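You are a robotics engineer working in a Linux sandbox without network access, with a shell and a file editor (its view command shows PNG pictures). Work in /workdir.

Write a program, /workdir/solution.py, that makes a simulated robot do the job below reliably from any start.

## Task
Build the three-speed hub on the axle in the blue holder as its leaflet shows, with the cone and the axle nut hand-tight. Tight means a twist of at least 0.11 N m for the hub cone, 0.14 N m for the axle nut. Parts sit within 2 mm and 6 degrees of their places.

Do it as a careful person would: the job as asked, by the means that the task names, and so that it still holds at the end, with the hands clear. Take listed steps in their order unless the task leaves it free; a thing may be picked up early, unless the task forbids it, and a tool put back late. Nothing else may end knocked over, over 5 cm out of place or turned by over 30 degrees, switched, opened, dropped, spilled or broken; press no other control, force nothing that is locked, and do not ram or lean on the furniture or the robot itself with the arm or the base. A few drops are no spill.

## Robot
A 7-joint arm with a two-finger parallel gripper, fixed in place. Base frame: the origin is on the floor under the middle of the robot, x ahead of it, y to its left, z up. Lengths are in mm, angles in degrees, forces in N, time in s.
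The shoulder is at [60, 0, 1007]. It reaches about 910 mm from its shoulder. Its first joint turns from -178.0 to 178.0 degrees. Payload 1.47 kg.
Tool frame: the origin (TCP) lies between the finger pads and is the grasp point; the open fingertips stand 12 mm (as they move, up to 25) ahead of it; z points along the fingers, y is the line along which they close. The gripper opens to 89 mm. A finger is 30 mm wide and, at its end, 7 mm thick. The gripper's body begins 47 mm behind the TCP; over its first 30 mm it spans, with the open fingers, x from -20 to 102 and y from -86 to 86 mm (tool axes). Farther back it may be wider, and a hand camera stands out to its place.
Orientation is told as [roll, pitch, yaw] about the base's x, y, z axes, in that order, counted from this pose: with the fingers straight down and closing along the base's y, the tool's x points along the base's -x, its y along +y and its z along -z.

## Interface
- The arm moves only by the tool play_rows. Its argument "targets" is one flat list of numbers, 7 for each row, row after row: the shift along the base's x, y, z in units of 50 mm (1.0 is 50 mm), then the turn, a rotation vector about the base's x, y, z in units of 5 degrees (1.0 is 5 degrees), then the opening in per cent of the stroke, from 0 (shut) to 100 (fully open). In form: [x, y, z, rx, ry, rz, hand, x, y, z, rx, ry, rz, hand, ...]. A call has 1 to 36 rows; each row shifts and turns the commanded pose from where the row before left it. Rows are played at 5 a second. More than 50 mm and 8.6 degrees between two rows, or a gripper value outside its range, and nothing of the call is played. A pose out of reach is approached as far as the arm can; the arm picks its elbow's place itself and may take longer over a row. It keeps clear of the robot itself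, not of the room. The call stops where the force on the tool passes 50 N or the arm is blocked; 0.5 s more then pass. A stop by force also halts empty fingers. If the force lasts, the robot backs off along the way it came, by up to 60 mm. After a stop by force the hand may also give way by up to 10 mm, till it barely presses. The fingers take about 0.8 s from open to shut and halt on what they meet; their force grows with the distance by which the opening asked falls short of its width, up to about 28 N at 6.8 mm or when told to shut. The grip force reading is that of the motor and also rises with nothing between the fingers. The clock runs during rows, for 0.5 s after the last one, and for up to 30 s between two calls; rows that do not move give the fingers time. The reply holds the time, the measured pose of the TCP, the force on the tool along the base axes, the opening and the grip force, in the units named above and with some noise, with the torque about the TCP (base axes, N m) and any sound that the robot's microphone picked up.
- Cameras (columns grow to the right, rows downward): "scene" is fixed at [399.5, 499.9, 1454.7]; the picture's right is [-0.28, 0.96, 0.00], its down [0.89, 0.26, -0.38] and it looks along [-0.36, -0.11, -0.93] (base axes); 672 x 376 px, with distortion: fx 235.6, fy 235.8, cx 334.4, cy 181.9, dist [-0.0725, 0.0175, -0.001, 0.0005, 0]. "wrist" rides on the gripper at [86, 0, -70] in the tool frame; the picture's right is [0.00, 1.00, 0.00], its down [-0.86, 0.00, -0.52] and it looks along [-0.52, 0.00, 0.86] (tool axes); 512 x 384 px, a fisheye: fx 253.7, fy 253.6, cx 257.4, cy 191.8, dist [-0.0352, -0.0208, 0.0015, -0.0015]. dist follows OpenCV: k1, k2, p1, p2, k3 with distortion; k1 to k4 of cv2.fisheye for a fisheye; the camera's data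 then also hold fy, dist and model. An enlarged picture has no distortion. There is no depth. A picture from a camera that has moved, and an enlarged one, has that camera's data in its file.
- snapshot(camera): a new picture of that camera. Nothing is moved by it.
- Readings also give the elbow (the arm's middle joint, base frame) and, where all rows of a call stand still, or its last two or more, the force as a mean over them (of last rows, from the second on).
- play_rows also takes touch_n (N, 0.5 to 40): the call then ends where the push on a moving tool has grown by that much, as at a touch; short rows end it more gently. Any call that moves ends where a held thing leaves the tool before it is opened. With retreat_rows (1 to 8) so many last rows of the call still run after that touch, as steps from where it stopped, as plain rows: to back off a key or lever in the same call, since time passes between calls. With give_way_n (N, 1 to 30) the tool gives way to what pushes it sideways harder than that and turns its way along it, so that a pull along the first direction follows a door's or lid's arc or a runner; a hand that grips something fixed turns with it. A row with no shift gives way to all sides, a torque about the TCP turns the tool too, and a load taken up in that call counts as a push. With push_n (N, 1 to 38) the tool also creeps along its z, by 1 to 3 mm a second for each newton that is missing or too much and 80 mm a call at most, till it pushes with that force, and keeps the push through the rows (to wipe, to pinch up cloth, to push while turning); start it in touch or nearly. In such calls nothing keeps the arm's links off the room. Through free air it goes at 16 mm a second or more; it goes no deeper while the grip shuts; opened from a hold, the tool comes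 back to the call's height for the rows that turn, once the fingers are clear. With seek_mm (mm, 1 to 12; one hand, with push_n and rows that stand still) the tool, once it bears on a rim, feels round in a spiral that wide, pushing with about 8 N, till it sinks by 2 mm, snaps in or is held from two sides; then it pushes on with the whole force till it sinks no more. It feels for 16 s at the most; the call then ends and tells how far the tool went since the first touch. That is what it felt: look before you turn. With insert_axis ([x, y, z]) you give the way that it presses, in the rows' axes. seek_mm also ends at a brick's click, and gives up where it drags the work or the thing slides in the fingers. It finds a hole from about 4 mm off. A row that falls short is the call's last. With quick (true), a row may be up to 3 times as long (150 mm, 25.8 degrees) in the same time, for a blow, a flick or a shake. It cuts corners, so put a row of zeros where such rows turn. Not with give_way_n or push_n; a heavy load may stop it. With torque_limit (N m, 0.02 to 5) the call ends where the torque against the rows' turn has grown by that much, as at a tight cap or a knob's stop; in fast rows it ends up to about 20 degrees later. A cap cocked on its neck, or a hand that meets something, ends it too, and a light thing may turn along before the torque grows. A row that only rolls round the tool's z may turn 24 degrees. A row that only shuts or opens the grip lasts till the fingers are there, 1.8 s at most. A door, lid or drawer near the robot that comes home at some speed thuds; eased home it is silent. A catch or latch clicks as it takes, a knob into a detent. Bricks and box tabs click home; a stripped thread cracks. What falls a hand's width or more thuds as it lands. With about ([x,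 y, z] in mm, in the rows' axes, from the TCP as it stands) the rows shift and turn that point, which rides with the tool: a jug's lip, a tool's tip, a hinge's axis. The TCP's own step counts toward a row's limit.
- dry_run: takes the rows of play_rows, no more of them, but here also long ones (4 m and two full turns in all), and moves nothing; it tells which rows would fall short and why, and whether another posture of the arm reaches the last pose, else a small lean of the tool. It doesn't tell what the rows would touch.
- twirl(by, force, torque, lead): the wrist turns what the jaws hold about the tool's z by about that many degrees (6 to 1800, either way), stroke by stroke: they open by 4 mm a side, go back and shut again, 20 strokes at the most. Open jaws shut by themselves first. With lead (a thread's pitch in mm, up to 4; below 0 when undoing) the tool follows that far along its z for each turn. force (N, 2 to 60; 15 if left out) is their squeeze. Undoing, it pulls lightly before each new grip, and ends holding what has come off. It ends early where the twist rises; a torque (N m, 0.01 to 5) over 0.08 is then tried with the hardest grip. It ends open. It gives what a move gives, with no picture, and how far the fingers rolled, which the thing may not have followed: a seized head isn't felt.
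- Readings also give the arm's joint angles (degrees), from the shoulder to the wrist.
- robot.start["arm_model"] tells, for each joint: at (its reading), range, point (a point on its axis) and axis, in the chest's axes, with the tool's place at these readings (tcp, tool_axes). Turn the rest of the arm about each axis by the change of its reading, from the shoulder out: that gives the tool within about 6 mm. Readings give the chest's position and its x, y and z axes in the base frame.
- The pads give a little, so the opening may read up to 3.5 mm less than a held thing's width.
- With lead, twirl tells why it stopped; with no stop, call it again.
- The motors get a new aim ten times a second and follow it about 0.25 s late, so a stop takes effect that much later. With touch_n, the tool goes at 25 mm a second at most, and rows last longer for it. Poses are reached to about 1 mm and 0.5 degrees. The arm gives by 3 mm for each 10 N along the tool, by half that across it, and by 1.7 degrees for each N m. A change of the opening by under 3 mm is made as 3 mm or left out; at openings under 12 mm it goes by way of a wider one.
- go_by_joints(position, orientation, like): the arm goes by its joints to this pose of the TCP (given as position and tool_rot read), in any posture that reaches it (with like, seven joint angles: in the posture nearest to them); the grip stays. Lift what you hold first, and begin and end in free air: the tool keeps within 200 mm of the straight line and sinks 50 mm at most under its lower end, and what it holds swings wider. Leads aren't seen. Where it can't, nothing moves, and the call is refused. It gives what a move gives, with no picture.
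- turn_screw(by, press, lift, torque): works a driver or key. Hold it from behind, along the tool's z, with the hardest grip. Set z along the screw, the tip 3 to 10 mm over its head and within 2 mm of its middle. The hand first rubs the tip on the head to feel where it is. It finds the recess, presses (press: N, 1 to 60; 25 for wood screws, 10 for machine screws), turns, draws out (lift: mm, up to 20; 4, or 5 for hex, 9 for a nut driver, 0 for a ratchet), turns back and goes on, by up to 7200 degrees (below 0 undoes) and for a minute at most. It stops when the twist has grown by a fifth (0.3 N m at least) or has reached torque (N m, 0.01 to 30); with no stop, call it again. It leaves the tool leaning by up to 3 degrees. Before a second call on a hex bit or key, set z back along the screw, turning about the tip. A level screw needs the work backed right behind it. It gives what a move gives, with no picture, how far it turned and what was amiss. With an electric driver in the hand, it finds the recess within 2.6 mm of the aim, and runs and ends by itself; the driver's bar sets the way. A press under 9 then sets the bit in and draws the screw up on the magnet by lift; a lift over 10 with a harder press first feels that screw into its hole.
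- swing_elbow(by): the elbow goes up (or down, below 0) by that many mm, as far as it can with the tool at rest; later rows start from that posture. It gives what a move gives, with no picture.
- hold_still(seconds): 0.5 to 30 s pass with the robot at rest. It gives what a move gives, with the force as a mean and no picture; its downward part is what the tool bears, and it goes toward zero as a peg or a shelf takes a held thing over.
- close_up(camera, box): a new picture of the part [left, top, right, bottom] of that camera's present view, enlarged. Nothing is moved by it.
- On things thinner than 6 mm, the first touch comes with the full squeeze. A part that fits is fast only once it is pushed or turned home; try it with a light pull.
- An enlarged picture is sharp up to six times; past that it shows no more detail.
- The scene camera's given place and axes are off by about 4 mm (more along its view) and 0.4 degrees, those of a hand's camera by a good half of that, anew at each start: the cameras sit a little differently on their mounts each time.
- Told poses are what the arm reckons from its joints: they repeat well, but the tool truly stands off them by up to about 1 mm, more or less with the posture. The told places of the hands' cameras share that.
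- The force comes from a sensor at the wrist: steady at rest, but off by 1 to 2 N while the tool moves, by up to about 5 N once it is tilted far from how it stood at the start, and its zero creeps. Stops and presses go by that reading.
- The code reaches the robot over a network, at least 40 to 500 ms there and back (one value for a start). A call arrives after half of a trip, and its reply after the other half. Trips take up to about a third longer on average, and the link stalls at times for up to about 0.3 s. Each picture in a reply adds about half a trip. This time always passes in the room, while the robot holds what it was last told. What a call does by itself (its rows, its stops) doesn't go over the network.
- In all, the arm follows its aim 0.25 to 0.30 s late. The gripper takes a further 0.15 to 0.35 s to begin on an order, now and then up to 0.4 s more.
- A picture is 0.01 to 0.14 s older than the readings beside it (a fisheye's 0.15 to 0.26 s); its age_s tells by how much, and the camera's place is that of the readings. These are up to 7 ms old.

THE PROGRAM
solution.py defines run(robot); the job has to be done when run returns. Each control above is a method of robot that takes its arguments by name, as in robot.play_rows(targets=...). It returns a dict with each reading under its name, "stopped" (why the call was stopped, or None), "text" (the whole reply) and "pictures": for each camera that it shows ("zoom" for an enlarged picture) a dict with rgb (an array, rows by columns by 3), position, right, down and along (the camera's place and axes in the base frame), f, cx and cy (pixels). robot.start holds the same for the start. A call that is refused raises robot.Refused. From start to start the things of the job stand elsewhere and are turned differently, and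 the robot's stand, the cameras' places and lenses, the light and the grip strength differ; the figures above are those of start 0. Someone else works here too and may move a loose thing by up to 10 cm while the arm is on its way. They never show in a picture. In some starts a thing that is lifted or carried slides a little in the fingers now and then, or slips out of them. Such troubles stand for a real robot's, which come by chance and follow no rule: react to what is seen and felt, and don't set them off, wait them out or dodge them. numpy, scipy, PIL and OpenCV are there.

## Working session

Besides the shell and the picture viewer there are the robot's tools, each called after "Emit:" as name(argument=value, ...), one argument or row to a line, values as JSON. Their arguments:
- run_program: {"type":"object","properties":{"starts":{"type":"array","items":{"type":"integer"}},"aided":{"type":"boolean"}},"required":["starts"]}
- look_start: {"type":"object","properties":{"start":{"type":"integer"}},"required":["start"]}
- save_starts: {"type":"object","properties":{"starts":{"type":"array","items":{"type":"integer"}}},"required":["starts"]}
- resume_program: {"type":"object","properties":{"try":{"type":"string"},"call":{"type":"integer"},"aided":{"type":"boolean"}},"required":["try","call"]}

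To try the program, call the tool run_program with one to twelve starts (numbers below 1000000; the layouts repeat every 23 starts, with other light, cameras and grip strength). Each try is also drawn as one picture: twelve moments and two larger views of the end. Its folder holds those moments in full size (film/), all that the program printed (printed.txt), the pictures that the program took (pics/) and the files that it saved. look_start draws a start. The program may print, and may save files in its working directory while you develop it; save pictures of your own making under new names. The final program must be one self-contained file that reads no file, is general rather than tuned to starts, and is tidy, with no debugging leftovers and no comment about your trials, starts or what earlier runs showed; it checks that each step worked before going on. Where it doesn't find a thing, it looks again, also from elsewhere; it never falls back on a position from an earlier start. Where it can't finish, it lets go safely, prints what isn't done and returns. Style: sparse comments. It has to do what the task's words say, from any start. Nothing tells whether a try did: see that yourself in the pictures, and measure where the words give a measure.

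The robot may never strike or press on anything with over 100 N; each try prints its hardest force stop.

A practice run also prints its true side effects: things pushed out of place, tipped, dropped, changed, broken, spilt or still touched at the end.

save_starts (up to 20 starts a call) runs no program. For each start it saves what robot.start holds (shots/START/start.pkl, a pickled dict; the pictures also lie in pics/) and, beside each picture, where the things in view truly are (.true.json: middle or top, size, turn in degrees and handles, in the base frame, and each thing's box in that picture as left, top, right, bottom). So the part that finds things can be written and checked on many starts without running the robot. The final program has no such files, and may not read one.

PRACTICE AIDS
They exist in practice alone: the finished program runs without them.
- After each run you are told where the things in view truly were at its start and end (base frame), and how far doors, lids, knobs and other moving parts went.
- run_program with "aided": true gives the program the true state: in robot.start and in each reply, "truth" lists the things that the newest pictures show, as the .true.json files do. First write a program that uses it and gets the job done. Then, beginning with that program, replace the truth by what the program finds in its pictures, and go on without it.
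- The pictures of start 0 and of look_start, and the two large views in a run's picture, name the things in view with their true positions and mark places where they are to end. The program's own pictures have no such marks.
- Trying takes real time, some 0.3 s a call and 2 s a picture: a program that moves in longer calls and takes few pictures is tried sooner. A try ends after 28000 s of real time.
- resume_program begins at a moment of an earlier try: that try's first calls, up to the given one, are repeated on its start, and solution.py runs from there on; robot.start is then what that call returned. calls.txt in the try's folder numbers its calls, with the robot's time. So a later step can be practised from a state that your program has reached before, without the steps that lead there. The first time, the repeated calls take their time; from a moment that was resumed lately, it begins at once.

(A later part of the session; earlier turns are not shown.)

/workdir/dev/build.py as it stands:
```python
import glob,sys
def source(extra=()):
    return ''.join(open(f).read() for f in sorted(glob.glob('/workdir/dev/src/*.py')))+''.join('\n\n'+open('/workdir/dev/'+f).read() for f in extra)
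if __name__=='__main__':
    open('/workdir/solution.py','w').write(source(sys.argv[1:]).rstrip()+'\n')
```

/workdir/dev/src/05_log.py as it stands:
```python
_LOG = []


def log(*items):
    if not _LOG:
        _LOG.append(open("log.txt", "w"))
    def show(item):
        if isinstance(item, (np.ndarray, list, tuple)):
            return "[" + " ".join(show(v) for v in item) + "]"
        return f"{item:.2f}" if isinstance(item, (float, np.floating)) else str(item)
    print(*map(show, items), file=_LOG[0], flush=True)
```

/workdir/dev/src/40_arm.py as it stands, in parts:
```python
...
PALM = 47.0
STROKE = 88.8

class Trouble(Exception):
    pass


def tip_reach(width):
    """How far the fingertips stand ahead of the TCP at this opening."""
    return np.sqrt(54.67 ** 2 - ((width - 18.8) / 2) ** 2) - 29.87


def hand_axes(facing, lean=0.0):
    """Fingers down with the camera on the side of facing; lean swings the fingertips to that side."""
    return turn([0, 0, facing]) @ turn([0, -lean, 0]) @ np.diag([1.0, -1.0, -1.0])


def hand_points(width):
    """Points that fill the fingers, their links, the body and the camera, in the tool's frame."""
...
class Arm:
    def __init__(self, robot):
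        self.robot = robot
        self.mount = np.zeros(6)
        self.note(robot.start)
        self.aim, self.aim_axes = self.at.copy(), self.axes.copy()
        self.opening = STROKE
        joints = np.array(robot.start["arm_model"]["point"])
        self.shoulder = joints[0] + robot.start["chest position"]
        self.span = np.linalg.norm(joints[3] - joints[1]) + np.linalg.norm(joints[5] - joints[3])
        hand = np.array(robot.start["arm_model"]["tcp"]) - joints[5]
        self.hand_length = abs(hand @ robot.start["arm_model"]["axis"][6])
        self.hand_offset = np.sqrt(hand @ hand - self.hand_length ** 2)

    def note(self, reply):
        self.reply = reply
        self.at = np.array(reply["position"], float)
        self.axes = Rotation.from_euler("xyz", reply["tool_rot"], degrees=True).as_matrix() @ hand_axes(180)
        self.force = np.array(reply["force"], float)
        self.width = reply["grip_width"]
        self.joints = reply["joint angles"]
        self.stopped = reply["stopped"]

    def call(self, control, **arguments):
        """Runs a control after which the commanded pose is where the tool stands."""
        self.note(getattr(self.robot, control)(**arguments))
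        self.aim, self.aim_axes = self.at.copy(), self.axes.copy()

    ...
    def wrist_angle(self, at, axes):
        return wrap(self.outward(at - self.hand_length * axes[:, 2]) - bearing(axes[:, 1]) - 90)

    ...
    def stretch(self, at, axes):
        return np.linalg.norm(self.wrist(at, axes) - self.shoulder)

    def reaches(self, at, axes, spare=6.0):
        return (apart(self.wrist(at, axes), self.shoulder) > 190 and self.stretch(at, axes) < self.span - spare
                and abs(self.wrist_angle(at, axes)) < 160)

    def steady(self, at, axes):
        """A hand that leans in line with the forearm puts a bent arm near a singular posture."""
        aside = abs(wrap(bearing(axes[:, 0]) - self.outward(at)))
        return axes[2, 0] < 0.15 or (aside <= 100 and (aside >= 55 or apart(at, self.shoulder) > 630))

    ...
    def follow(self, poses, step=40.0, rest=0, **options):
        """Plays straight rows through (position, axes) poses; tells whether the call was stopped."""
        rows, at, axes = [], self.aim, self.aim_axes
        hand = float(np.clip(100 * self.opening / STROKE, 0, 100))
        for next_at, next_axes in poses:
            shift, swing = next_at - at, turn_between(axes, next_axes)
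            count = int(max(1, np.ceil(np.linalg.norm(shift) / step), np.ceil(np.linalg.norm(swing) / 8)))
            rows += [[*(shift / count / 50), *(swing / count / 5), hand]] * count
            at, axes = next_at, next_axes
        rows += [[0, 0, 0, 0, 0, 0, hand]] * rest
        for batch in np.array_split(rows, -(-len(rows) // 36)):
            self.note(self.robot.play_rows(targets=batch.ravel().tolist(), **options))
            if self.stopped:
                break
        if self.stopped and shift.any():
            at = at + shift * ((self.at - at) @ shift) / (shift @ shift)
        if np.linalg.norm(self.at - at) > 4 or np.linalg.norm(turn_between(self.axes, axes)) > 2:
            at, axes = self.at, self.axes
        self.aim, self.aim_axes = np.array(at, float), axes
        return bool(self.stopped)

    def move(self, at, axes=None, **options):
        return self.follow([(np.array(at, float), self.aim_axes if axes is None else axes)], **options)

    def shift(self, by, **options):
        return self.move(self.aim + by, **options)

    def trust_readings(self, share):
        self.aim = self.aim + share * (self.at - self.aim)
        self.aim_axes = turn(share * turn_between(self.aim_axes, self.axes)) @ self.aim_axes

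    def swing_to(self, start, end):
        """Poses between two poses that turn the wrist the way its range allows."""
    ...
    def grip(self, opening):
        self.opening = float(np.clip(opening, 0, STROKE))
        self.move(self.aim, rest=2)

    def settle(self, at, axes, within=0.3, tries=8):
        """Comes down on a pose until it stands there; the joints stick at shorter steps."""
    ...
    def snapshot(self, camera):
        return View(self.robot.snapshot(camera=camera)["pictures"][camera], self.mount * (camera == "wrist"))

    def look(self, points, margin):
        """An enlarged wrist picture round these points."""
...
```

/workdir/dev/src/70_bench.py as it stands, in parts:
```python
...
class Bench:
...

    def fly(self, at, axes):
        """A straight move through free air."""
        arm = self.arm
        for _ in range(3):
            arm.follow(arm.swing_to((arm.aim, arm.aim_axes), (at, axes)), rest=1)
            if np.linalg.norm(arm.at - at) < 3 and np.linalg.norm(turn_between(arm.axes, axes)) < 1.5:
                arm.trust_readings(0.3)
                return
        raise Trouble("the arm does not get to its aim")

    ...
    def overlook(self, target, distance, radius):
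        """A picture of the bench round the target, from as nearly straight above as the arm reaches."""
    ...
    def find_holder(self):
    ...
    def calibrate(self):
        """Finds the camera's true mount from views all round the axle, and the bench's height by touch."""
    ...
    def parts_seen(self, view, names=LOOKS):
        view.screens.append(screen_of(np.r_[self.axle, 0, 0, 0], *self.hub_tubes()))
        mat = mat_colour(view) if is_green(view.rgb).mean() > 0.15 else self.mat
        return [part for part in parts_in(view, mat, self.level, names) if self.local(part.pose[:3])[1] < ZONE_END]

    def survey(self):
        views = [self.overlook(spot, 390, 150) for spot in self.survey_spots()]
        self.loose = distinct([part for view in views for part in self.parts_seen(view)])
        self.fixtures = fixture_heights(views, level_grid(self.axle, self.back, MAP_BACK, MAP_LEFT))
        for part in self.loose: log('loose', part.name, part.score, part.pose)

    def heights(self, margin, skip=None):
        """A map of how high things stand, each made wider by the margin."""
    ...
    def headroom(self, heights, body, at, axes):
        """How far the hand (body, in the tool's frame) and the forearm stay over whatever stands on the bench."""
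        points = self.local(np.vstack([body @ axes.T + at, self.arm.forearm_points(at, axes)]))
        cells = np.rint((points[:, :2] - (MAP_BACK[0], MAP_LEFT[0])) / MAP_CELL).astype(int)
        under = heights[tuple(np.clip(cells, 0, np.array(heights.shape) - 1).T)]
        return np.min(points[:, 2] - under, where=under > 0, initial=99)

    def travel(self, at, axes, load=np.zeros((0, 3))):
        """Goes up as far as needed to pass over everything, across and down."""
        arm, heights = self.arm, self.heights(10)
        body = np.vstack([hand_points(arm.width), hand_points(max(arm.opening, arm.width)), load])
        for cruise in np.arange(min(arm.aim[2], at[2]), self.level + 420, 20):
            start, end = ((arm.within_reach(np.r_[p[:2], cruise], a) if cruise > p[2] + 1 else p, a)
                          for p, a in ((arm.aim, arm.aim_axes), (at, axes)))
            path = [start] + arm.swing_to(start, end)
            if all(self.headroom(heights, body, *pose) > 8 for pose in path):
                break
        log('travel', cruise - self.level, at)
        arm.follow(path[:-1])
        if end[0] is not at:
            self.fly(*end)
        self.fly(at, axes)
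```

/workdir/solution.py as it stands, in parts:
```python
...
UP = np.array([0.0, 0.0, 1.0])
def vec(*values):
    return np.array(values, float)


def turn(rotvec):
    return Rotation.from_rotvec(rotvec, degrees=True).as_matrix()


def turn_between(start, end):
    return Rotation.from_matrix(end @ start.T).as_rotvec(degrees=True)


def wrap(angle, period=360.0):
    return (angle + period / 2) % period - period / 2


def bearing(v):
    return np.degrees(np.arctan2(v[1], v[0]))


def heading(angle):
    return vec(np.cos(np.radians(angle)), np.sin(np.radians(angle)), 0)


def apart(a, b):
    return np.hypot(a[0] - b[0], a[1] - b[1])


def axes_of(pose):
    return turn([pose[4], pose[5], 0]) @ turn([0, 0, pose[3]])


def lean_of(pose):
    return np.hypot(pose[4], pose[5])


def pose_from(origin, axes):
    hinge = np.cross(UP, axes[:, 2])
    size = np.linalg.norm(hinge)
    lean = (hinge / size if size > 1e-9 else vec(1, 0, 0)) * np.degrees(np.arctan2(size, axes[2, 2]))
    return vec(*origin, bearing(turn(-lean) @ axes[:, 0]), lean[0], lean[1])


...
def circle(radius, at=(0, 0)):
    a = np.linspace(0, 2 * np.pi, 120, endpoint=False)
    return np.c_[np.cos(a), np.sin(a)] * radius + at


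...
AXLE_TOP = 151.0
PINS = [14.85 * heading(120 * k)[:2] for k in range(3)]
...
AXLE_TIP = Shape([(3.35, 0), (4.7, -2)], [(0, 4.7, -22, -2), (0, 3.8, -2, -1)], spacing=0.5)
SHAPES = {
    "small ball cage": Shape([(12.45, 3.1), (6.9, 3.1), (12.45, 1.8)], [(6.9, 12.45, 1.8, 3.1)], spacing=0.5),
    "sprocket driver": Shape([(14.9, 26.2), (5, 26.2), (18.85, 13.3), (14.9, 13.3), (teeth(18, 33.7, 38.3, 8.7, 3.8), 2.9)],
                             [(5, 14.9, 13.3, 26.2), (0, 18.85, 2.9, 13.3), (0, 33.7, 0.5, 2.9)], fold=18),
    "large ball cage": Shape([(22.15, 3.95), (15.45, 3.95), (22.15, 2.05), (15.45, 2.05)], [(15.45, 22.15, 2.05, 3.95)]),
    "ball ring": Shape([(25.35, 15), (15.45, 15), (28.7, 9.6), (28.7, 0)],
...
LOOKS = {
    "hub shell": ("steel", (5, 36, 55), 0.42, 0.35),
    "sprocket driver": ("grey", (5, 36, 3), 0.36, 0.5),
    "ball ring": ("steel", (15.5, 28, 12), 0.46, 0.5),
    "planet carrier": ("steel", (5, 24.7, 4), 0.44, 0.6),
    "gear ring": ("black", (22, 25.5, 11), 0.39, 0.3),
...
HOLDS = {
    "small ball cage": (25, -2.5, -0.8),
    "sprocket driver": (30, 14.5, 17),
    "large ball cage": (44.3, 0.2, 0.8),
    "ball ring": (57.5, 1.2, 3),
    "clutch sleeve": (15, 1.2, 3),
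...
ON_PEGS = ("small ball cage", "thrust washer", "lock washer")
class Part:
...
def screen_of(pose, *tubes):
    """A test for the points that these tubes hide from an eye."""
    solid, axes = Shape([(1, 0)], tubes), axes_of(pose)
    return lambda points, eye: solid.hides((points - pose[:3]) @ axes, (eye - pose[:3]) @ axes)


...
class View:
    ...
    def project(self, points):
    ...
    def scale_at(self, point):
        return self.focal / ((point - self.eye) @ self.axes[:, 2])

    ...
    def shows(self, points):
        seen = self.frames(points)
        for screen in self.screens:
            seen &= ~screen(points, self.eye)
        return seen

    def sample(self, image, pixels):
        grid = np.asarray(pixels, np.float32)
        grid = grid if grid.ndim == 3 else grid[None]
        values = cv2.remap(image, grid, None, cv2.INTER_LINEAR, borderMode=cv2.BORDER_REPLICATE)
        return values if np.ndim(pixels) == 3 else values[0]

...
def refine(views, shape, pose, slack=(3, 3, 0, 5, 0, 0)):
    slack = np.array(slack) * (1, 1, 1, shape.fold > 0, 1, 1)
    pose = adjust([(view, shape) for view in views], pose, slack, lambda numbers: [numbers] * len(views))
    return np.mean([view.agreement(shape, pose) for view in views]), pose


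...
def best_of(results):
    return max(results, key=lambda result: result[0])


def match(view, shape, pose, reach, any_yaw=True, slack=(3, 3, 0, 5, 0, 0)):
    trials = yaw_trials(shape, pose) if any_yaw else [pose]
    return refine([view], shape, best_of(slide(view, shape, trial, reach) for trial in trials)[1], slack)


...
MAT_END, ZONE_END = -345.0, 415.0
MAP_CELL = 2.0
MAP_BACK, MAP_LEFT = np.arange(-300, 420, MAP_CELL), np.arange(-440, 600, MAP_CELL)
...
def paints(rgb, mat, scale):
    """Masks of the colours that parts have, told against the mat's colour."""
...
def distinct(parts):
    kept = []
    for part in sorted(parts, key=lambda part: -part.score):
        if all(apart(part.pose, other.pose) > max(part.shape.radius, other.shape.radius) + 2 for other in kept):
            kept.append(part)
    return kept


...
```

View /tmp/a.png

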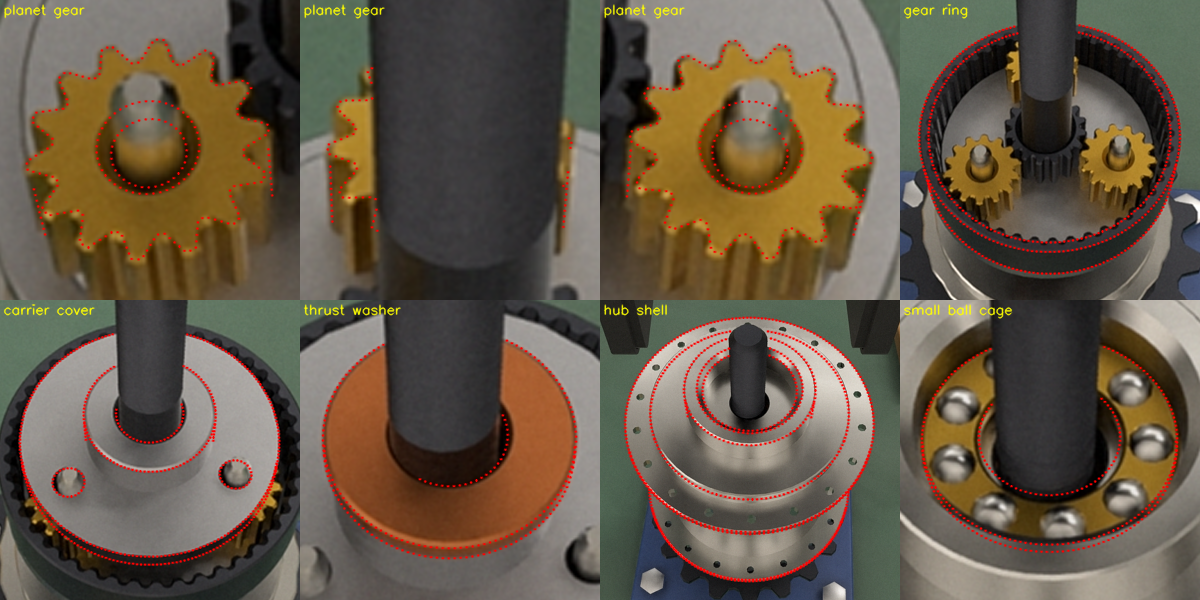

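```bash
cd /workdir/dev; python3 - <<'EOF'
import re
def sub(f,a,b,c=1):
    s=open(f).read(); assert a in s,(f,a); open(f,'w').write(s.replace(a,b,c))
sub('src/40_arm.py','''class Trouble(Exception):
    pass
''','''class Trouble(Exception):
    """The job cannot go on."""


class Setback(Trouble):
    """Something went amiss that another attempt may put right."""
''')
sub('src/40_arm.py','''        self.opening = STROKE
        joints''','''        self.opening = STROKE
        self.held_width = 0.0
        joints''')
sub('src/40_arm.py','''        self.width = reply["grip_width"]
''','''        self.twist = reply["ft_torque"][2]
        self.width = reply["grip_width"]
''')
sub('src/40_arm.py','''        self.aim, self.aim_axes = np.array(at, float), axes
        return bool(self.stopped)
''','''        self.aim, self.aim_axes = np.array(at, float), axes
        if self.held_width and (self.width < self.held_width - 3.5 or "left the tool" in (self.stopped or "")):
            self.held_width = 0.0
            raise Setback("the part slipped from the fingers")
        return bool(self.stopped)
''')
sub('src/40_arm.py','''        if np.linalg.norm(self.at - at) > 4 or np.linalg.norm(turn_between(self.axes, axes)) > 2:
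''','''        if (np.linalg.norm(self.at - at) > 4 or np.linalg.norm(turn_between(self.axes, axes)) > 2
                or "the measured one" in (self.stopped or "")):
''')
sub('src/70_bench.py','''            arm.follow(arm.swing_to((arm.aim, arm.aim_axes), (at, axes)), rest=1)
''','''            if arm.follow(arm.swing_to((arm.aim, arm.aim_axes), (at, axes)), rest=1) and "force" in arm.stopped:
                break
''')
sub('src/70_bench.py','''        raise Trouble("the arm does not get to its aim")''','''        log('fly failed', arm.stopped, arm.at, at, arm.joints)
        raise Setback("the arm does not get to its aim")''')
sub('src/70_bench.py','''        arm.follow(path[:-1])
        if end[0] is not at:
            self.fly(*end)
        self.fly(at, axes)
''','''        self.fly(at, axes, path)
''')
sub('src/70_bench.py','''    def fly(self, at, axes):
        """A straight move through free air."""
        arm = self.arm
        for _ in range(3):
            if arm.follow(arm.swing_to((arm.aim, arm.aim_axes), (at, axes)), rest=1) and "force" in arm.stopped:
                break
''','''    def fly(self, at, axes, by_way_of=()):
        """A move through free air."""
        arm = self.arm
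        for _ in range(3):
            path = [*by_way_of, (at, axes)] if by_way_of else arm.swing_to((arm.aim, arm.aim_axes), (at, axes))
            if arm.follow(path, rest=1) and (by_way_of or "force" in arm.stopped):
                break
            by_way_of = ()
''')
sub('src/70_bench.py',"        log('travel', cruise - self.level, at)\n","")
EOF
cat >> src/05_log.py <<'EOF'
def checkpoint(b):
    import pickle
    plain = lambda p: (p.name, p.pose.tolist(), float(p.score))
    state = {k: v for k, v in b.__dict__.items() if k not in ("arm", "loose", "stack", "held", "fixtures")}
    state.update(loose=[plain(p) for p in b.loose], stack=[plain(p) for p in b.stack], held=b.held and plain(b.held),
                 fixtures=np.uint16(b.fixtures))
    arm = {k: getattr(b.arm, k) for k in ("mount", "aim", "aim_axes", "opening", "held_width")}
    pickle.dump((state, arm), open("state_%07.1f.pkl" % b.arm.reply["time"], "wb"))
    return "t=%.1f" % b.arm.reply["time"]


def truly(b, name):
    return [(t["centre"], t["yaw"], t["tilt"]) for t in b.arm.reply.get("truth", []) if t["name"] == name]


EOF
cat > src/80_hand.py <<'EOF'
# ---- Handling ----

def grasp_pose(part, facing, lean):
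    width, corner, edge = HOLDS[part.name]
    axes = hand_axes(facing, lean)
    ahead = min(15, (edge - corner) / np.tan(np.radians(lean) + 1e-6))
    return part.pose[:3] + corner * UP - ahead * heading(facing) - axes @ (-15, 0, tip_reach(width)), axes


class Handler(Bench):
    """Picks parts up, carries them and puts them down."""

    def __init__(self, robot):
        super().__init__(robot)
        self.held = None
        self.grasp = None
        self.last_seen = None

    def hold(self, part):
        self.held = part
        self.grasp = (part.pose[:3] - self.arm.at) @ self.arm.axes, self.arm.axes.T @ axes_of(part.pose)

    def held_pose(self):
        return pose_from(self.arm.at + self.arm.axes @ self.grasp[0], self.arm.axes @ self.grasp[1])

    def upright_lean(self):
        """The hand's lean at which the held part stands upright."""
        return np.degrees(np.arctan2(self.grasp[1][0, 2], -self.grasp[1][2, 2]))

    def load(self):
        rings = np.vstack([circle(self.held.shape.radius * k)[::4] for k in (0.3, 0.65, 1)])
        return np.c_[rings, np.zeros(len(rings))] @ self.grasp[1].T + self.grasp[0]

    def carry(self, foot, axes):
        self.travel(foot - axes @ self.grasp[0], axes, self.load())

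    def release(self):
        self.arm.held_width, self.held = 0.0, None
        self.arm.grip(self.arm.width + 6)

    def roomiest(self, options, width, skip=None):
        """Of (cost, position, axes) options, the pose of the hand that is cheap and has room about it."""
        arm, body = self.arm, hand_points(width)
        maps = [(self.heights(margin, skip), cost) for margin, cost in ((14, 0), (8, 30), (4, 90), (2, 200), (0, 400))]
        best, least = None, np.inf
        for cost, at, axes in sorted(options, key=lambda option: option[0]):
            if cost < least and arm.reaches(at, axes, 8) and arm.reaches(at + 40 * UP, axes, 8) and arm.steady(at, axes):
                cost += next((cramp for heights, cramp in maps if self.headroom(heights, body, at, axes) > 1.5), np.inf)
                cost += 2 * max(0, arm.stretch(at, axes) - arm.span + 25)
                if cost < least:
                    best, least = (at, axes), cost
        return best

    def plan_grasp(self, part, leans, least_aside=0):
        outward = self.arm.outward(part.pose)
        facings = {"sliding clutch": part.pose[3] + np.arange(0, 360, 90),
                   "axle nut": part.pose[3] + np.arange(30, 360, 60)}.get(part.name, outward + np.arange(-150, 151, 10))
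        return self.roomiest([(abs(wrap(facing - outward)) + 4 * lean, *grasp_pose(part, facing, lean))
                              for facing in facings for lean in leans if abs(wrap(facing - outward)) >= least_aside],
                             HOLDS[part.name][0] + 9, part)

    def pick(self, part, *wishes):
        arm, width = self.arm, HOLDS[part.name][0]
        arm.opening = width + 24
        at, axes = self.plan_grasp(part, *wishes)
        self.travel(at + 40 * UP, axes)
        self.loose.remove(part)
        self.last_seen = part.pose[:3]
        score, part.pose = match(arm.look(part.middle, part.shape.radius + 12), part.shape, part.pose, 6)
        log('near', part.name, score, part.pose[:4], wishes, np.int32(arm.joints))
        plan = score > 0.36 and self.plan_grasp(part, *wishes)
        if not plan:
            raise Setback("the part is not where it was")
        at, axes = plan
        arm.opening = width + 9
        self.travel(at + 25 * UP, axes)
        arm.move(at + 4 * UP, axes, step=5, touch_n=4)
        for _ in range(2):
            if not arm.move(at, axes, step=1, touch_n=3, rest=1) or arm.at[2] < at[2] + 0.7:
                break
        if arm.at[2] > at[2] + 2:
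            raise Setback("the fingers met something beside the part")
        log('down', arm.at - at, arm.stopped and arm.stopped[:17], arm.force)
        arm.grip(width - 9)
        if abs(arm.width - width) > 2:
            raise Setback("the fingers did not close on the part")
        score, part.pose = match(arm.look(part.middle, part.shape.radius + 8), part.shape, part.pose, 4, False)
        self.hold(part)
        log('shut', arm.width, arm.reply['grip_force'], arm.force, score, self.grasp[0], 't', arm.reply['time'])
        arm.held_width = arm.width
        arm.shift(25 * UP, step=8)

    def set_down(self):
        """Stands the held part on free mat, where any grasp reaches it."""
        arm, part, lean = self.arm, self.held, self.upright_lean()
        room = MAP_CELL * cv2.distanceTransform(np.uint8(self.heights(0) == 0), cv2.DIST_L2, 3) - part.shape.radius
        options = []
        for i, j in np.argwhere(room[::8, ::8] > 20) * 8:
            foot = self.at(MAP_BACK[i], MAP_LEFT[j])
            if MAP_BACK[i] > -190 and MAT_END + 50 < MAP_LEFT[j] and 380 < apart(foot, arm.shoulder) < 690:
                for aside in range(-90, 91, 30):
                    axes = hand_axes(arm.outward(foot) + aside, lean)
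                    cost = 0.2 * apart(foot, arm.at) + 0.5 * abs(aside) + 3 * max(0, 50 - room[i, j])
                    options.append((cost + max(0, 150 - apart(foot, self.axle)), foot - axes @ self.grasp[0], axes))
        plan = self.roomiest(options, arm.width + 6)
        if not plan:
            raise Trouble(f"there is no room to put the {part.name} down")
        at, axes = plan
        log('set down', at, lean)
        self.travel(at + 25 * UP, axes, self.load())
        arm.move(at + 8 * UP, step=5, touch_n=4)
        arm.move(at - 0.5 * UP, step=1, touch_n=3)
        part.pose = np.r_[self.held_pose()[:2], self.level, self.held_pose()[3], 0, 0]
        self.release()
        self.loose.insert(0, part)
        arm.shift(40 * UP, step=10)


EOF
cat > src/90_build.py <<'EOF'
# ---- Building ----

# The leaflet's order: part, height of its foot when seated, lowest height for the fingertips.
STEPS = [
    ("small ball cage", 46, 45), ("sprocket driver", 42, 50), ("large ball cage", 55.3, 50), ("ball ring", 51.9, 50),
    ("clutch sleeve", 68.3, 69), ("sliding clutch", 78.7, 70), ("planet carrier", 86.7, 70), ("sun gear", 92.6, 109.5),
    ("planet gear", 92.8, 102.8), ("planet gear", 92.8, 102.8), ("planet gear", 92.8, 102.8), ("gear ring", 89.8, 91),
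    ("carrier cover", 102.4, 109.7), ("thrust washer", 112.7, 109.7), ("hub shell", 61.4, 110),
    ("small ball cage", 119.5, 129.3), ("hub cone", 121.7, 130.5), ("lock washer", 136.3, 137.2),
    ("axle nut", 138, 139.8),
]
# These are too wide to be guided by the axle, so a leaning hand takes them all the way down beside it.
LED_DOWN = ("large ball cage", "ball ring")
# Twist that counts as tight, and the one aimed for.
TWISTS = {"hub cone": (0.11, 0.16), "axle nut": (0.14, 0.21)}
THREAD = 3.5


class Builder(Handler):
    def __init__(self, robot):
        super().__init__(robot)
        self.tips = []

    def search(self, name):
        """Looks for a part: round the place where it was last, then all over the bench."""
        if self.last_seen is not None:
            spot = np.r_[self.last_seen[:2], self.level]
            for distance, radius in ((260, 70), (370, 140)):
                found = self.parts_seen(self.overlook(spot, distance, radius))
                self.loose = distinct(found + self.loose)
                if any(part.name == name for part in self.loose):
                    return
        self.survey()

    def fetch(self, name):
        """Gets the part into the hand with a grasp fit for mounting it."""
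        wishes = ([38], 60) if name in LED_DOWN else ([0],)
        for _ in range(3):
            if not any(part.name == name for part in self.loose):
                self.search(name)
            part = next((part for part in self.loose if part.name == name), None)
            if not part:
                raise Trouble(f"the {name} was not found")
            if self.plan_grasp(part, *wishes):
                return self.pick(part, *wishes)
            if not self.plan_grasp(part, range(0, 61, 6)):
                raise Trouble(f"the hand cannot get at the {name}")
            self.pick(part, range(0, 61, 6))
            self.set_down()
        raise Setback("the part cannot be taken the right way")

    def carrier(self):
        return next(part for part in self.stack if part.name == "planet carrier")

    def place_of(self, name):
        """Where the part goes, from the axle."""
        if name != "planet gear":
            return np.zeros(3)
        return turn([0, 0, self.carrier().pose[3]]) @ np.r_[PINS[sum(part.name == name for part in self.stack)], 0]

    def mounting_axes(self):
        name, lean = self.held.name, self.upright_lean()
        facing = self.arm.outward(self.axle)
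        if name in LED_DOWN:
            facing -= np.copysign(70, self.arm.wrist_angle(self.arm.at, self.arm.axes))
        elif name == "planet gear":
            facing += wrap(bearing(self.place_of(name)) - facing, 180)
        elif name == "carrier cover":
            facing += wrap(self.carrier().pose[3] - bearing(hand_axes(facing, lean) @ self.grasp[1][:, 0]), 120)
        return hand_axes(facing, lean)

    def sight(self):
        """Measures the held part and the axle's tip in one picture; gives the tip."""
        arm, part, axes = self.arm, self.held, self.mounting_axes()
        ahead = heading(bearing(axes[:, 0]))
        self.carry(self.tip + 10 * UP - (part.shape.radius + 22) * ahead, axes)
        expected = self.held_pose()
        view = arm.look([self.tip, expected[:3] - part.shape.radius * ahead + part.shape.height * UP], 12)
        score, pose = best_of(match(view, part.shape, expected - slid * UP, 1.5, False, (0.5, 0.5, 2, 3, 3, 3))
                              for slid in (0, 3, 6))
        tip_score, tip = match(view, AXLE_TIP, np.r_[self.tip, 0, 0, 0], 2)
        log('sight', score, (pose - expected)[:3] @ axes, (pose - expected)[3:], 'tip', tip_score, tip[:2] - self.tip[:2], arm.width, np.int32(arm.joints))
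        if score < 0.3 or lean_of(pose) > 10:
            raise Setback("the part has shifted in the fingers")
        if lean_of(pose - expected) < 2.5:
            slid = np.linalg.norm((pose - expected)[:3]) > 0.8
            start = np.r_[(pose if slid else expected)[:4], expected[4:]]
            pose = refine([view], part.shape, start, (0.5, 0.5, 2 * slid, 3, 0, 0))[1]
        part.pose = pose
        self.hold(part)
        if tip_score > 0.4:
            self.tips.append(tip[:3])
        usual = np.median([self.tip] + self.tips, axis=0)
        return usual + np.clip(tip[:3] - usual, -0.3, 0.3) * (tip_score > 0.4)

    def feed(self, bottom):
        """Lowers the hand to that height, yielding to a chamfer; tells whether it got there."""
        arm, free, blocked = self.arm, self.arm.force, 0
        for _ in range(10):
            if not arm.move(np.r_[arm.aim[:2], bottom], step=1.5, touch_n=3.5) or arm.at[2] < bottom + 1.2:
                return True
            touch = arm.at[2]
            arm.shift(-2 * UP, step=1, rest=2)
            push = arm.force - free
            log('touch', touch - bottom, arm.at[2] - touch, push)
            arm.shift(np.r_[np.clip(0.15 * push[:2], -0.5, 0.5), max(0, arm.at[2] - arm.aim[2])])
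            blocked = blocked + 1 if push[2] > 3.5 or touch - arm.at[2] < 0.7 else 0
            if blocked == 3:
                break
        return False

    def mount(self, seat, floor):
        arm, name = self.arm, self.held.name
        for nudge in (vec(0, 0, 0), vec(0, 0, 0), *(0.8 * heading(angle) for angle in (0, 120, 240))):
            tip = self.sight()
            axes = self.mounting_axes()
            entry = tip + self.place_of(name) + nudge - axes @ self.grasp[0]
            bottom = entry[2] - AXLE_TOP + seat + THREAD * (name in TWISTS)
            if name not in LED_DOWN:
                bottom = max(bottom, self.level + floor + tip_reach(arm.width), self.tip[2] - PALM + 2)
            arm.move(entry + 10 * UP, axes)
            arm.settle(entry + 3 * UP, axes)
            self.last_seen = self.tip
            arrived = self.feed(bottom)
            log('fed', arrived, self.held_pose()[:3] - self.axle, arm.at[:2] - entry[:2], arm.at[2] - bottom, arm.force, 't', arm.reply['time'])
            if arrived:
                self.release()
            arm.move(np.r_[arm.aim[:2], entry[2] + 10], step=20 if arrived else 4)
            if arrived:
                return
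        raise Setback("the part does not go on")

    def inspect(self, name, seat, play=0.0):
        """The part as a picture shows it on its seat, or up to play higher; None if it is not there."""
        arm, shape, place = self.arm, SHAPES[name], self.place_of(name)
        facing = arm.outward(self.axle)
        if place.any():
            facing += np.clip(wrap(bearing(place) - facing), -90, 90)
        self.travel(self.tip + 35 * UP, hand_axes(facing))
        expected = np.r_[self.axle + place + seat * UP, 0, 0, 0]
        view = arm.look(self.axle + (seat + shape.height / 2) * UP, max(shape.radius, 22) + 12)
        view.screens.append(screen_of(np.r_[self.axle, 0, 0, 0], (0, 4.9, 40, AXLE_TOP)))
        score, pose = best_of(match(view, shape, expected + (0, 0, rise, 0, 0, 0), 1, True, (0.3, 0.3, 1.5, 5, 2, 2))
                              for rise in np.arange(0, play + 1, 2))
        paint, (inner, outer, z), _, _ = LOOKS[name]
        ring = np.c_[circle((inner + outer) / 2), np.full(120, z)] + pose[:3]
        mask = np.float32(paints(view.rgb, self.mat, view.scale_at(pose[:3]))[paint])
        colour = view.sample(mask, view.project(ring))[view.shows(ring)].mean()
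        log('inspect', name, score, colour, pose - expected, truly(self, name))
        if score > 0.3 and -2.5 < pose[2] - expected[2] < 2.5 + play and lean_of(pose) < 5 and (colour > 0.4 or name not in ON_PEGS):
            return Part(name, pose, score)
        return None

    def regrip(self, at, facing, width):
        """Opens, turns the wrist back to that facing and takes hold again."""
        arm = self.arm
        arm.grip(width + 10)
        self.fly(np.r_[at[:2], max(at[2], arm.aim[2])], hand_axes(facing))
        arm.trust_readings(0.7)
        arm.move(at, hand_axes(facing), step=4, touch_n=5, rest=1)
        slack = arm.twist
        arm.grip(0)
        log('regrip', arm.at - at, arm.width, arm.reply['grip_force'], slack, arm.twist, arm.force)
        if not -2 < arm.width - width < 3.5:
            raise Setback("the fingers did not close on the part")
        return slack

    def screw(self, part, floor):
        """Runs the part down its thread and draws it tight; gives the twist that it stood."""
        arm, width, (needed, wanted) = self.arm, HOLDS[part.name][0], TWISTS[part.name]
        at = np.r_[np.median([self.tip] + self.tips, axis=0)[:2], self.level + floor + tip_reach(width)]
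        start, flats, stood = arm.outward(at) + 120, part.pose[3] + 30, 0.0
        for _ in range(10):
            facing = start + wrap(flats - start, 60)
            self.regrip(at, facing, width)
            snug = arm.follow(arm.swing_to((arm.aim, arm.aim_axes), (arm.aim, hand_axes(facing - 240))), torque_limit=0.06)
            flats = bearing(arm.axes[:, 0])
            log('stroke', snug, wrap(facing - flats - 180) + 180, arm.twist, arm.force, truly(self, part.name))
            if snug:
                break
        for twist in (wanted, wanted, (wanted + needed) / 2, needed + 0.012):
            slack = self.regrip(at, start - 90 + wrap(flats - start + 90, 60), width)
            limit = max(twist - arm.twist + slack, 0.03)
            tight = arm.follow([(arm.aim, turn([0, 0, -1.2 * k]) @ arm.aim_axes) for k in range(1, 37)], torque_limit=float(limit))
            log('tighten', twist, tight, arm.stopped, arm.twist, truly(self, part.name), [k for k in arm.reply if 'sound' in k and arm.reply[k]])
            flats = bearing(arm.axes[:, 0])
            if tight and "torque" in arm.stopped:
                stood = twist
                break
        arm.grip(width + 10)
        arm.shift(30 * UP, step=10)
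        return stood

    def tighten(self, part, seat, floor):
        for _ in range(3):
            twist = self.screw(part, floor)
            seated = self.inspect(part.name, seat)
            if seated and twist:
                return seated
            part = seated or self.inspect(part.name, seat, THREAD + 2) or part
        raise Trouble(f"the {part.name} did not come tight")

    def recover(self):
        """Gets the hand empty and up after a setback."""
        arm = self.arm
        if arm.held_width:
            return self.set_down()
        if self.held:
            self.last_seen, width, self.held = self.held_pose()[:3], HOLDS[self.held.name][0], None
            arm.grip(width + 6)
        else:
            arm.grip(max(arm.width + 6, arm.opening))
        arm.shift(max(30, self.tip[2] + 40 - arm.at[2] if apart(arm.at, self.axle) < 60 else 0) * UP, step=10)

    def fit(self, name, seat, floor):
        """Brings one part onto its seat, trying again after setbacks."""
        play, upset = (THREAD + 2) * (name in TWISTS), False
        for _ in range(12):
            try:
                if upset:
                    self.recover()
                else:
                    self.fetch(name)
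                    self.mount(seat, floor)
                upset = False
                if self.last_seen is not None and apart(self.last_seen, self.axle) < 20:
                    part = self.inspect(name, seat, play)
                    if part:
                        return self.tighten(part, seat, floor) if play else part
            except Setback as setback:
                print(f"{name}: {setback}")
                log('SETBACK', setback, self.arm.at - self.axle, self.arm.width, self.arm.stopped, checkpoint(self))
                upset = True
        raise Trouble(f"the {name} could not be fitted")

    def build(self):
        self.find_holder()
        self.calibrate()
        self.survey()
        self.assemble()

    def assemble(self):
        for step in STEPS[len(self.stack):]:
            log('STEP', len(self.stack), step[0], checkpoint(self))
            self.last_seen = None
            self.stack.append(self.fit(*step))
            if abs(self.arm.joints[2]) > 30:
                self.arm.call("swing_elbow", by=200)
        self.fly(self.tip + 120 * UP, self.arm.aim_axes)

    def give_up(self):
        try:
            self.recover()
        except (Trouble, self.arm.robot.Refused) as trouble:
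            print(f"While letting go: {trouble}")


def run(robot):
    builder = Builder(robot)
    try:
        builder.build()
        print("The hub is built; the cone and the axle nut are tight.")
    except (Trouble, robot.Refused) as trouble:
        builder.give_up()
        print(f"Stopped: {trouble}. Not done: {', '.join(step[0] for step in STEPS[len(builder.stack):])}.")
EOF
cat > resume.py <<'EOF'
"""python3 resume.py RUN TIME [test.py]: builds solution.py that goes on from a checkpoint; prints the call number"""
import sys,glob,pickle,zlib,base64
from build import source
d=sorted(glob.glob('/workdir/runs/'+sys.argv[1]+'*'))[-1]; t=float(sys.argv[2])
f=min(glob.glob(d+'/state_*.pkl'),key=lambda f:abs(float(f[-11:-4])-t)); t=float(f[-11:-4])
calls=[l.split() for l in open(d+'/calls.txt') if l.split()[0].isdigit()]
print(d.split('/')[-1],min((c for c in calls if c[3] not in('close_up','snapshot')),key=lambda c:abs(float(c[1])-t)),t)
blob=base64.b64encode(zlib.compress(open(f,'rb').read()))
open('/workdir/solution.py','w').write(source()+f'''

def restore(robot):
    import pickle,zlib,base64
    robot.start['pictures']=robot.snapshot(camera='wrist')['pictures']
    b=Builder(robot); s,a=pickle.loads(zlib.decompress(base64.b64decode({blob})))
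    P=lambda p: p and Part(p[0],np.array(p[1]),p[2])
    b.__dict__.update(s); b.arm.__dict__.update(a); b.fixtures=np.float32(b.fixtures)
    b.loose=[P(p) for p in b.loose]; b.stack=[P(p) for p in b.stack]; b.held=P(b.held)
    return b

def run(robot):
    b=restore(robot)
    try:
        if b.held: b.recover()
        last=b.last_seen
        if last is not None and apart(last,b.axle)>1: b.stack.append(b.fit(*STEPS[len(b.stack)]))
        b.assemble(); print('done')
    except Trouble as t: print('Stopped',t)

'''+''.join(open(f).read() for f in sys.argv[3:]))
EOF
python3 build.py; python3 -c "
import sys; sys.path.insert(0,'/workdir'); sys.dont_write_bytecode=True; import solution"; nproc
```

```text
2
```

Emit:
run_program(
  starts=[20,6,5,1],
  aided=true,
)

```text
start 20: the program crashed; ended at 85 s after 43 calls; force stops 0; side effects: hub cage0 is still touched; picture: runs/023_start20/film.png
truly, at the start (base frame, mm): small ball cage middle [414.0, 273.0, 761.0], turned -84.0 degrees; sprocket driver middle [496.0, 369.0, 753.0], turned 118.0 degrees; large ball cage middle [632.0, 16.0, 743.0], turned -144.0 degrees; ball ring middle [519.0, 218.0, 747.0], turned -177.0 degrees; clutch sleeve middle [687.0, 281.0, 745.0], turned -113.0 degrees; sliding clutch middle [611.0, 171.0, 744.0], turned 8.0 degrees; planet carrier middle [465.0, 35.0, 751.0], turned 59.0 degrees; planet gear middle [341.0, -139.0, 744.0], turned 125.0 degrees; planet gear middle [356.0, 103.0, 744.0], turned -171.0 degrees; gear ring middle [428.0, -189.0, 746.0], turned 117.0 degrees; carrier cover middle [475.0, -72.0, 745.0], turned 88.0 degrees; thrust washer middle [424.0, 181.0, 760.0], turned -84.0 degrees; hub shell middle [574.0, -83.0, 774.0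], turned 112.0 degrees; small ball cage middle [419.0, 227.0, 761.0], turned -84.0 degrees; lock washer middle [429.0, 135.0, 760.0], turned -84.0 degrees; hub cone middle [541.0, -240.0, 747.0], turned -170.0 degrees
truly, at the end (base frame, mm): small ball cage middle [505.0, 32.0, 903.0], turned -157.0 degrees; sprocket driver middle [496.0, 369.0, 753.0], turned 118.0 degrees; large ball cage middle [632.0, 16.0, 743.0], turned -144.0 degrees; ball ring middle [519.0, 218.0, 747.0], turned -177.0 degrees; clutch sleeve middle [687.0, 281.0, 745.0], turned -113.0 degrees; sliding clutch middle [611.0, 171.0, 744.0], turned 8.0 degrees; planet carrier middle [465.0, 35.0, 751.0], turned 59.0 degrees; sun gear middle [426.0, -25.0, 744.0], turned 100.0 degrees; planet gear middle [635.0, -241.0, 744.0], turned -31.0 degrees; planet gear middle [341.0, -139.0, 744.0], turned 125.0 degrees; planet gear middle [356.0, 103.0, 744.0], turned -171.0 degrees; gear ring middle [428.0, -189.0, 746.0], turned 117.0 degrees; carrier cover middle [475.0, -72.0, 745.0], turned 88.0 degrees; thrust washer middle [424.0, 181.0, 760.0], turned -84.0 degrees; hub shell middle [574.0, -83.0, 774.0], turned 112.0 degrees; small ball cage middle [419.0, 227.0, 761.0], turned -84.0 degrees
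Traceback (most recent call last):
  File "solution.py", line 1357, in run
    builder.build()
    ~~~~~~~~~~~~~^^
  File "solution.py", line 1336, in build
    self.assemble()
    ~~~~~~~~~~~~~^^
  File "solution.py", line 1342, in assemble
    self.stack.append(self.fit(*step))
                      ~~~~~~~~^^^^^^^
  File "solution.py", line 1320, in fit
    self.mount(seat, floor)
    ~~~~~~~~~~^^^^^^^^^^^^^
  File "solution.py", line 1211, in mount
    tip = self.sight()
  File "solution.py", line 1175, in sight
    score, pose = best_of(match(view, part.shape, expected - slid * UP, 1.5, False, (0.5, 0.5, 2, 3, 3, 3))
                  ~~~~~~~^^^^^^^^^^^^^^^^^^^^^^^^^^^^^^^^^^^^^^^^^^^^^^^^^^^^^^^^^^^^^^^^^^^^^^^^^^^^^^^^^^
  File "solution.py", line 454, in best_of
    return max(results, key=lambda result: result[0])
  File "solution.py", line 1175, in <genexpr>
    score, pose = best_of(match(view, part.shape, expected - slid * UP, 1.5, False, (0.5, 0.5, 2, 3, 3, 3))
                                                  ~~~~~~~~~^~~~~~~~~~~
ValueError: operands could not be broadcast together with shapes (6,) (3,)

start 6: the program crashed; ended at 103 s after 43 calls; force stops 0; side effects: hub cage0 is still touched; picture: runs/023_start6/film.png
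truly, at the start (base frame, mm): small ball cage middle [362.0, 403.0, 761.0], turned -94.0 degrees; sprocket driver middle [494.0, 493.0, 753.0], turned 12.0 degrees; large ball cage middle [386.0, 193.0, 743.0], turned -82.0 degrees; ball ring middle [539.0, 315.0, 747.0], turned 139.0 degrees; clutch sleeve middle [483.0, 54.0, 745.0], turned 73.0 degrees; sliding clutch middle [636.0, 466.0, 744.0], turned -93.0 degrees; planet carrier middle [385.0, 478.0, 751.0], turned 64.0 degrees; sun gear middle [619.0, 271.0, 744.0], turned -4.0 degrees; planet gear middle [465.0, 121.0, 744.0], turned -59.0 degrees; planet gear middle [459.0, 219.0, 744.0], turned -132.0 degrees; planet gear middle [332.0, 104.0, 744.0], turned -125.0 degrees; gear ring middle [468.0, -28.0, 746.0], turned 75.0 degrees; carrier cover middle [408.0, 103.0, 745.0], turned -130.0 degrees; thrust washer middle [355.0, 311.0, 760.0], turned -94.0 degrees; hub shell middle [576.0, -72.0, 774.0], turned -136.0 degrees; small ball cage middle [358.0, 357.0, 761.0], turned -94.0 degrees
truly, at the end (base frame, mm): small ball cage middle [507.0, 172.0, 904.0], turned -146.0 degrees; sprocket driver middle [494.0, 493.0, 753.0], turned 12.0 degrees; large ball cage middle [386.0, 193.0, 743.0], turned -82.0 degrees; ball ring middle [539.0, 315.0, 747.0], turned 139.0 degrees; clutch sleeve middle [483.0, 54.0, 745.0], turned 73.0 degrees; sliding clutch middle [636.0, 466.0, 744.0], turned -93.0 degrees; planet carrier middle [385.0, 478.0, 751.0], turned 64.0 degrees; sun gear middle [619.0, 271.0, 744.0], turned -4.0 degrees; planet gear middle [465.0, 121.0, 744.0], turned -59.0 degrees; planet gear middle [459.0, 219.0, 744.0], turned -132.0 degrees; planet gear middle [332.0, 104.0, 744.0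], turned -125.0 degrees; gear ring middle [468.0, -28.0, 746.0], turned 75.0 degrees; carrier cover middle [408.0, 103.0, 745.0], turned -130.0 degrees; thrust washer middle [355.0, 311.0, 760.0], turned -94.0 degrees; hub shell middle [576.0, -72.0, 774.0], turned -136.0 degrees; small ball cage middle [358.0, 357.0, 761.0], turned -94.0 degrees
Traceback (most recent call last):
  File "solution.py", line 1357, in run
    builder.build()
    ~~~~~~~~~~~~~^^
  File "solution.py", line 1336, in build
    self.assemble()
    ~~~~~~~~~~~~~^^
  File "solution.py", line 1342, in assemble
    self.stack.append(self.fit(*step))
                      ~~~~~~~~^^^^^^^
  File "solution.py", line 1320, in fit
    self.mount(seat, floor)
    ~~~~~~~~~~^^^^^^^^^^^^^
  File "solution.py", line 1211, in mount
    tip = self.sight()
  File "solution.py", line 1175, in sight
    score, pose = best_of(match(view, part.shape, expected - slid * UP, 1.5, False, (0.5, 0.5, 2, 3, 3, 3))
                  ~~~~~~~^^^^^^^^^^^^^^^^^^^^^^^^^^^^^^^^^^^^^^^^^^^^^^^^^^^^^^^^^^^^^^^^^^^^^^^^^^^^^^^^^^
  File "solution.py", line 454, in best_of
    return max(results, key=lambda result: result[0])
  File "solution.py", line 1175, in <genexpr>
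    score, pose = best_of(match(view, part.shape, expected - slid * UP, 1.5, False, (0.5, 0.5, 2, 3, 3, 3))
                                                  ~~~~~~~~~^~~~~~~~~~~
ValueError: operands could not be broadcast together with shapes (6,) (3,)

start 5: the program crashed; ended at 91 s after 43 calls; force stops 0; side effects: hub cage0 is still touched; picture: runs/023_start5/film.png
truly, at the start (base frame, mm): small ball cage middle [419.0, 461.0, 761.0], turned -84.0 degrees; sprocket driver middle [536.0, 410.0, 753.0], turned 12.0 degrees; large ball cage middle [468.0, 58.0, 743.0], turned -73.0 degrees; ball ring middle [665.0, 101.0, 747.0], turned 16.0 degrees; clutch sleeve middle [662.0, 270.0, 745.0], turned -84.0 degrees; sliding clutch middle [608.0, 276.0, 744.0], turned 41.0 degrees; planet carrier middle [770.0, 485.0, 751.0], turned 178.0 degrees; planet gear middle [671.0, 233.0, 744.0], turned 137.0 degrees; planet gear middle [397.0, 1.0, 744.0], turned 118.0 degrees; gear ring middle [559.0, -71.0, 746.0], turned 71.0 degrees; carrier cover middle [393.0, 116.0, 745.0], turned -51.0 degrees; thrust washer middle [428.0, 369.0, 760.0], turned -84.0 degrees; hub shell middle [669.0, -45.0, 774.0], turned -70.0 degrees; small ball cage middle [423.0, 415.0, 761.0], turned -84.0 degrees; hub cone middle [484.0, 139.0, 747.0], turned 109.0 degrees; axle nut middle [525.0, 94.0, 744.0], turned -155.0 degrees
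truly, at the end (base frame, mm): small ball cage middle [559.0, 174.0, 903.0], turned -147.0 degrees; sprocket driver middle [536.0, 410.0, 753.0], turned 12.0 degrees; large ball cage middle [468.0, 58.0, 743.0], turned -73.0 degrees; ball ring middle [665.0, 101.0, 747.0], turned 16.0 degrees; clutch sleeve middle [662.0, 270.0, 745.0], turned -84.0 degrees; sliding clutch middle [608.0, 276.0, 744.0], turned 41.0 degrees; planet carrier middle [770.0, 485.0, 751.0], turned 178.0 degrees; sun gear middle [528.0, 306.0, 744.0], turned -108.0 degrees; planet gear middle [438.0, 252.0, 744.0], turned -14.0 degrees; planet gear middle [671.0, 233.0, 744.0], turned 137.0 degrees; planet gear middle [397.0, 1.0, 744.0], turned 118.0 degrees; gear ring middle [559.0, -71.0, 746.0], turned 71.0 degrees; carrier cover middle [393.0, 116.0, 745.0], turned -51.0 degrees; thrust washer middle [428.0, 369.0, 760.0], turned -84.0 degrees; hub shell middle [669.0, -45.0, 774.0], turned -70.0 degrees; small ball cage middle [423.0, 415.0, 761.0], turned -84.0 degrees
Traceback (most recent call last):
  File "solution.py", line 1357, in run
    builder.build()
    ~~~~~~~~~~~~~^^
  File "solution.py", line 1336, in build
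    self.assemble()
    ~~~~~~~~~~~~~^^
  File "solution.py", line 1342, in assemble
    self.stack.append(self.fit(*step))
                      ~~~~~~~~^^^^^^^
  File "solution.py", line 1320, in fit
    self.mount(seat, floor)
    ~~~~~~~~~~^^^^^^^^^^^^^
  File "solution.py", line 1211, in mount
    tip = self.sight()
  File "solution.py", line 1175, in sight
    score, pose = best_of(match(view, part.shape, expected - slid * UP, 1.5, False, (0.5, 0.5, 2, 3, 3, 3))
                  ~~~~~~~^^^^^^^^^^^^^^^^^^^^^^^^^^^^^^^^^^^^^^^^^^^^^^^^^^^^^^^^^^^^^^^^^^^^^^^^^^^^^^^^^^
  File "solution.py", line 454, in best_of
    return max(results, key=lambda result: result[0])
  File "solution.py", line 1175, in <genexpr>
    score, pose = best_of(match(view, part.shape, expected - slid * UP, 1.5, False, (0.5, 0.5, 2, 3, 3, 3))
                                                  ~~~~~~~~~^~~~~~~~~~~
ValueError: operands could not be broadcast together with shapes (6,) (3,)

start 1: the program crashed; ended at 109 s after 43 calls; force stops 0; side effects: hub cage0 is still touched; picture: runs/023_start1/film.png
truly, at the start (base frame, mm): small ball cage middle [78.0, 549.0, 761.0], turned -39.0 degrees; sprocket driver middle [231.0, 378.0, 753.0], turned 40.0 degrees; large ball cage middle [51.0, 646.0, 743.0], turned 80.0 degrees; ball ring middle [235.0, 559.0, 747.0], turned -147.0 degrees; clutch sleeve middle [469.0, 485.0, 745.0], turned 87.0 degrees; sliding clutch middle [284.0, 655.0, 744.0], turned -100.0 degrees; planet carrier middle [254.0, 762.0, 751.0], turned -47.0 degrees; planet gear middle [412.0, 425.0, 744.0], turned 84.0 degrees; gear ring middle [371.0, 269.0, 746.0], turned -155.0 degrees; carrier cover middle [454.0, 366.0, 745.0],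 turned 34.0 degrees; thrust washer middle [149.0, 491.0, 760.0], turned -39.0 degrees; hub shell middle [596.0, 339.0, 774.0], turned 119.0 degrees; small ball cage middle [114.0, 520.0, 761.0], turned -39.0 degrees; lock washer middle [185.0, 462.0, 760.0], turned -39.0 degrees; hub cone middle [277.0, 432.0, 747.0], turned 125.0 degrees; axle nut middle [468.0, 212.0, 744.0], turned -163.0 degrees
truly, at the end (base frame, mm): small ball cage middle [340.0, 448.0, 903.0], turned -109.0 degrees; sprocket driver middle [231.0, 378.0, 753.0], turned 40.0 degrees; large ball cage middle [51.0, 646.0, 743.0], turned 80.0 degrees; ball ring middle [235.0, 559.0, 747.0], turned -147.0 degrees; clutch sleeve middle [469.0, 485.0, 745.0], turned 87.0 degrees; sliding clutch middle [284.0, 655.0, 744.0], turned -100.0 degrees; planet carrier middle [254.0, 762.0, 751.0], turned -47.0 degrees; sun gear middle [357.0, 387.0, 744.0], turned 117.0 degrees; planet gear middle [426.0, 527.0, 744.0], turned 49.0 degrees; planet gear middle [482.0, 306.0, 744.0], turned -8.0 degrees; planet gear middle [412.0, 425.0, 744.0], turned 84.0 degrees; gear ring middle [371.0, 269.0, 746.0], turned -155.0 degrees; carrier cover middle [454.0, 366.0, 745.0], turned 34.0 degrees; thrust washer middle [149.0, 491.0, 760.0], turned -39.0 degrees; hub shell middle [596.0, 339.0, 774.0], turned 119.0 degrees; small ball cage middle [114.0, 520.0, 761.0], turned -39.0 degrees
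Traceback (most recent call last):
  File "solution.py", line 1357, in run
    builder.build()
    ~~~~~~~~~~~~~^^
  File "solution.py", line 1336, in build
    self.assemble()
    ~~~~~~~~~~~~~^^
  File "solution.py", line 1342, in assemble
    self.stack.append(self.fit(*step))
                      ~~~~~~~~^^^^^^^
  File "solution.py", line 1320, in fit
    self.mount(seat, floor)
    ~~~~~~~~~~^^^^^^^^^^^^^
  File "solution.py", line 1211, in mount
    tip = self.sight()
  File "solution.py", line 1175, in sight
    score, pose = best_of(match(view, part.shape, expected - slid * UP, 1.5, False, (0.5, 0.5, 2, 3, 3, 3))
                  ~~~~~~~^^^^^^^^^^^^^^^^^^^^^^^^^^^^^^^^^^^^^^^^^^^^^^^^^^^^^^^^^^^^^^^^^^^^^^^^^^^^^^^^^^
  File "solution.py", line 454, in best_of
    return max(results, key=lambda result: result[0])
  File "solution.py", line 1175, in <genexpr>
    score, pose = best_of(match(view, part.shape, expected - slid * UP, 1.5, False, (0.5, 0.5, 2, 3, 3, 3))
                                                  ~~~~~~~~~^~~~~~~~~~~
ValueError: operands could not be broadcast together with shapes (6,) (3,)
```

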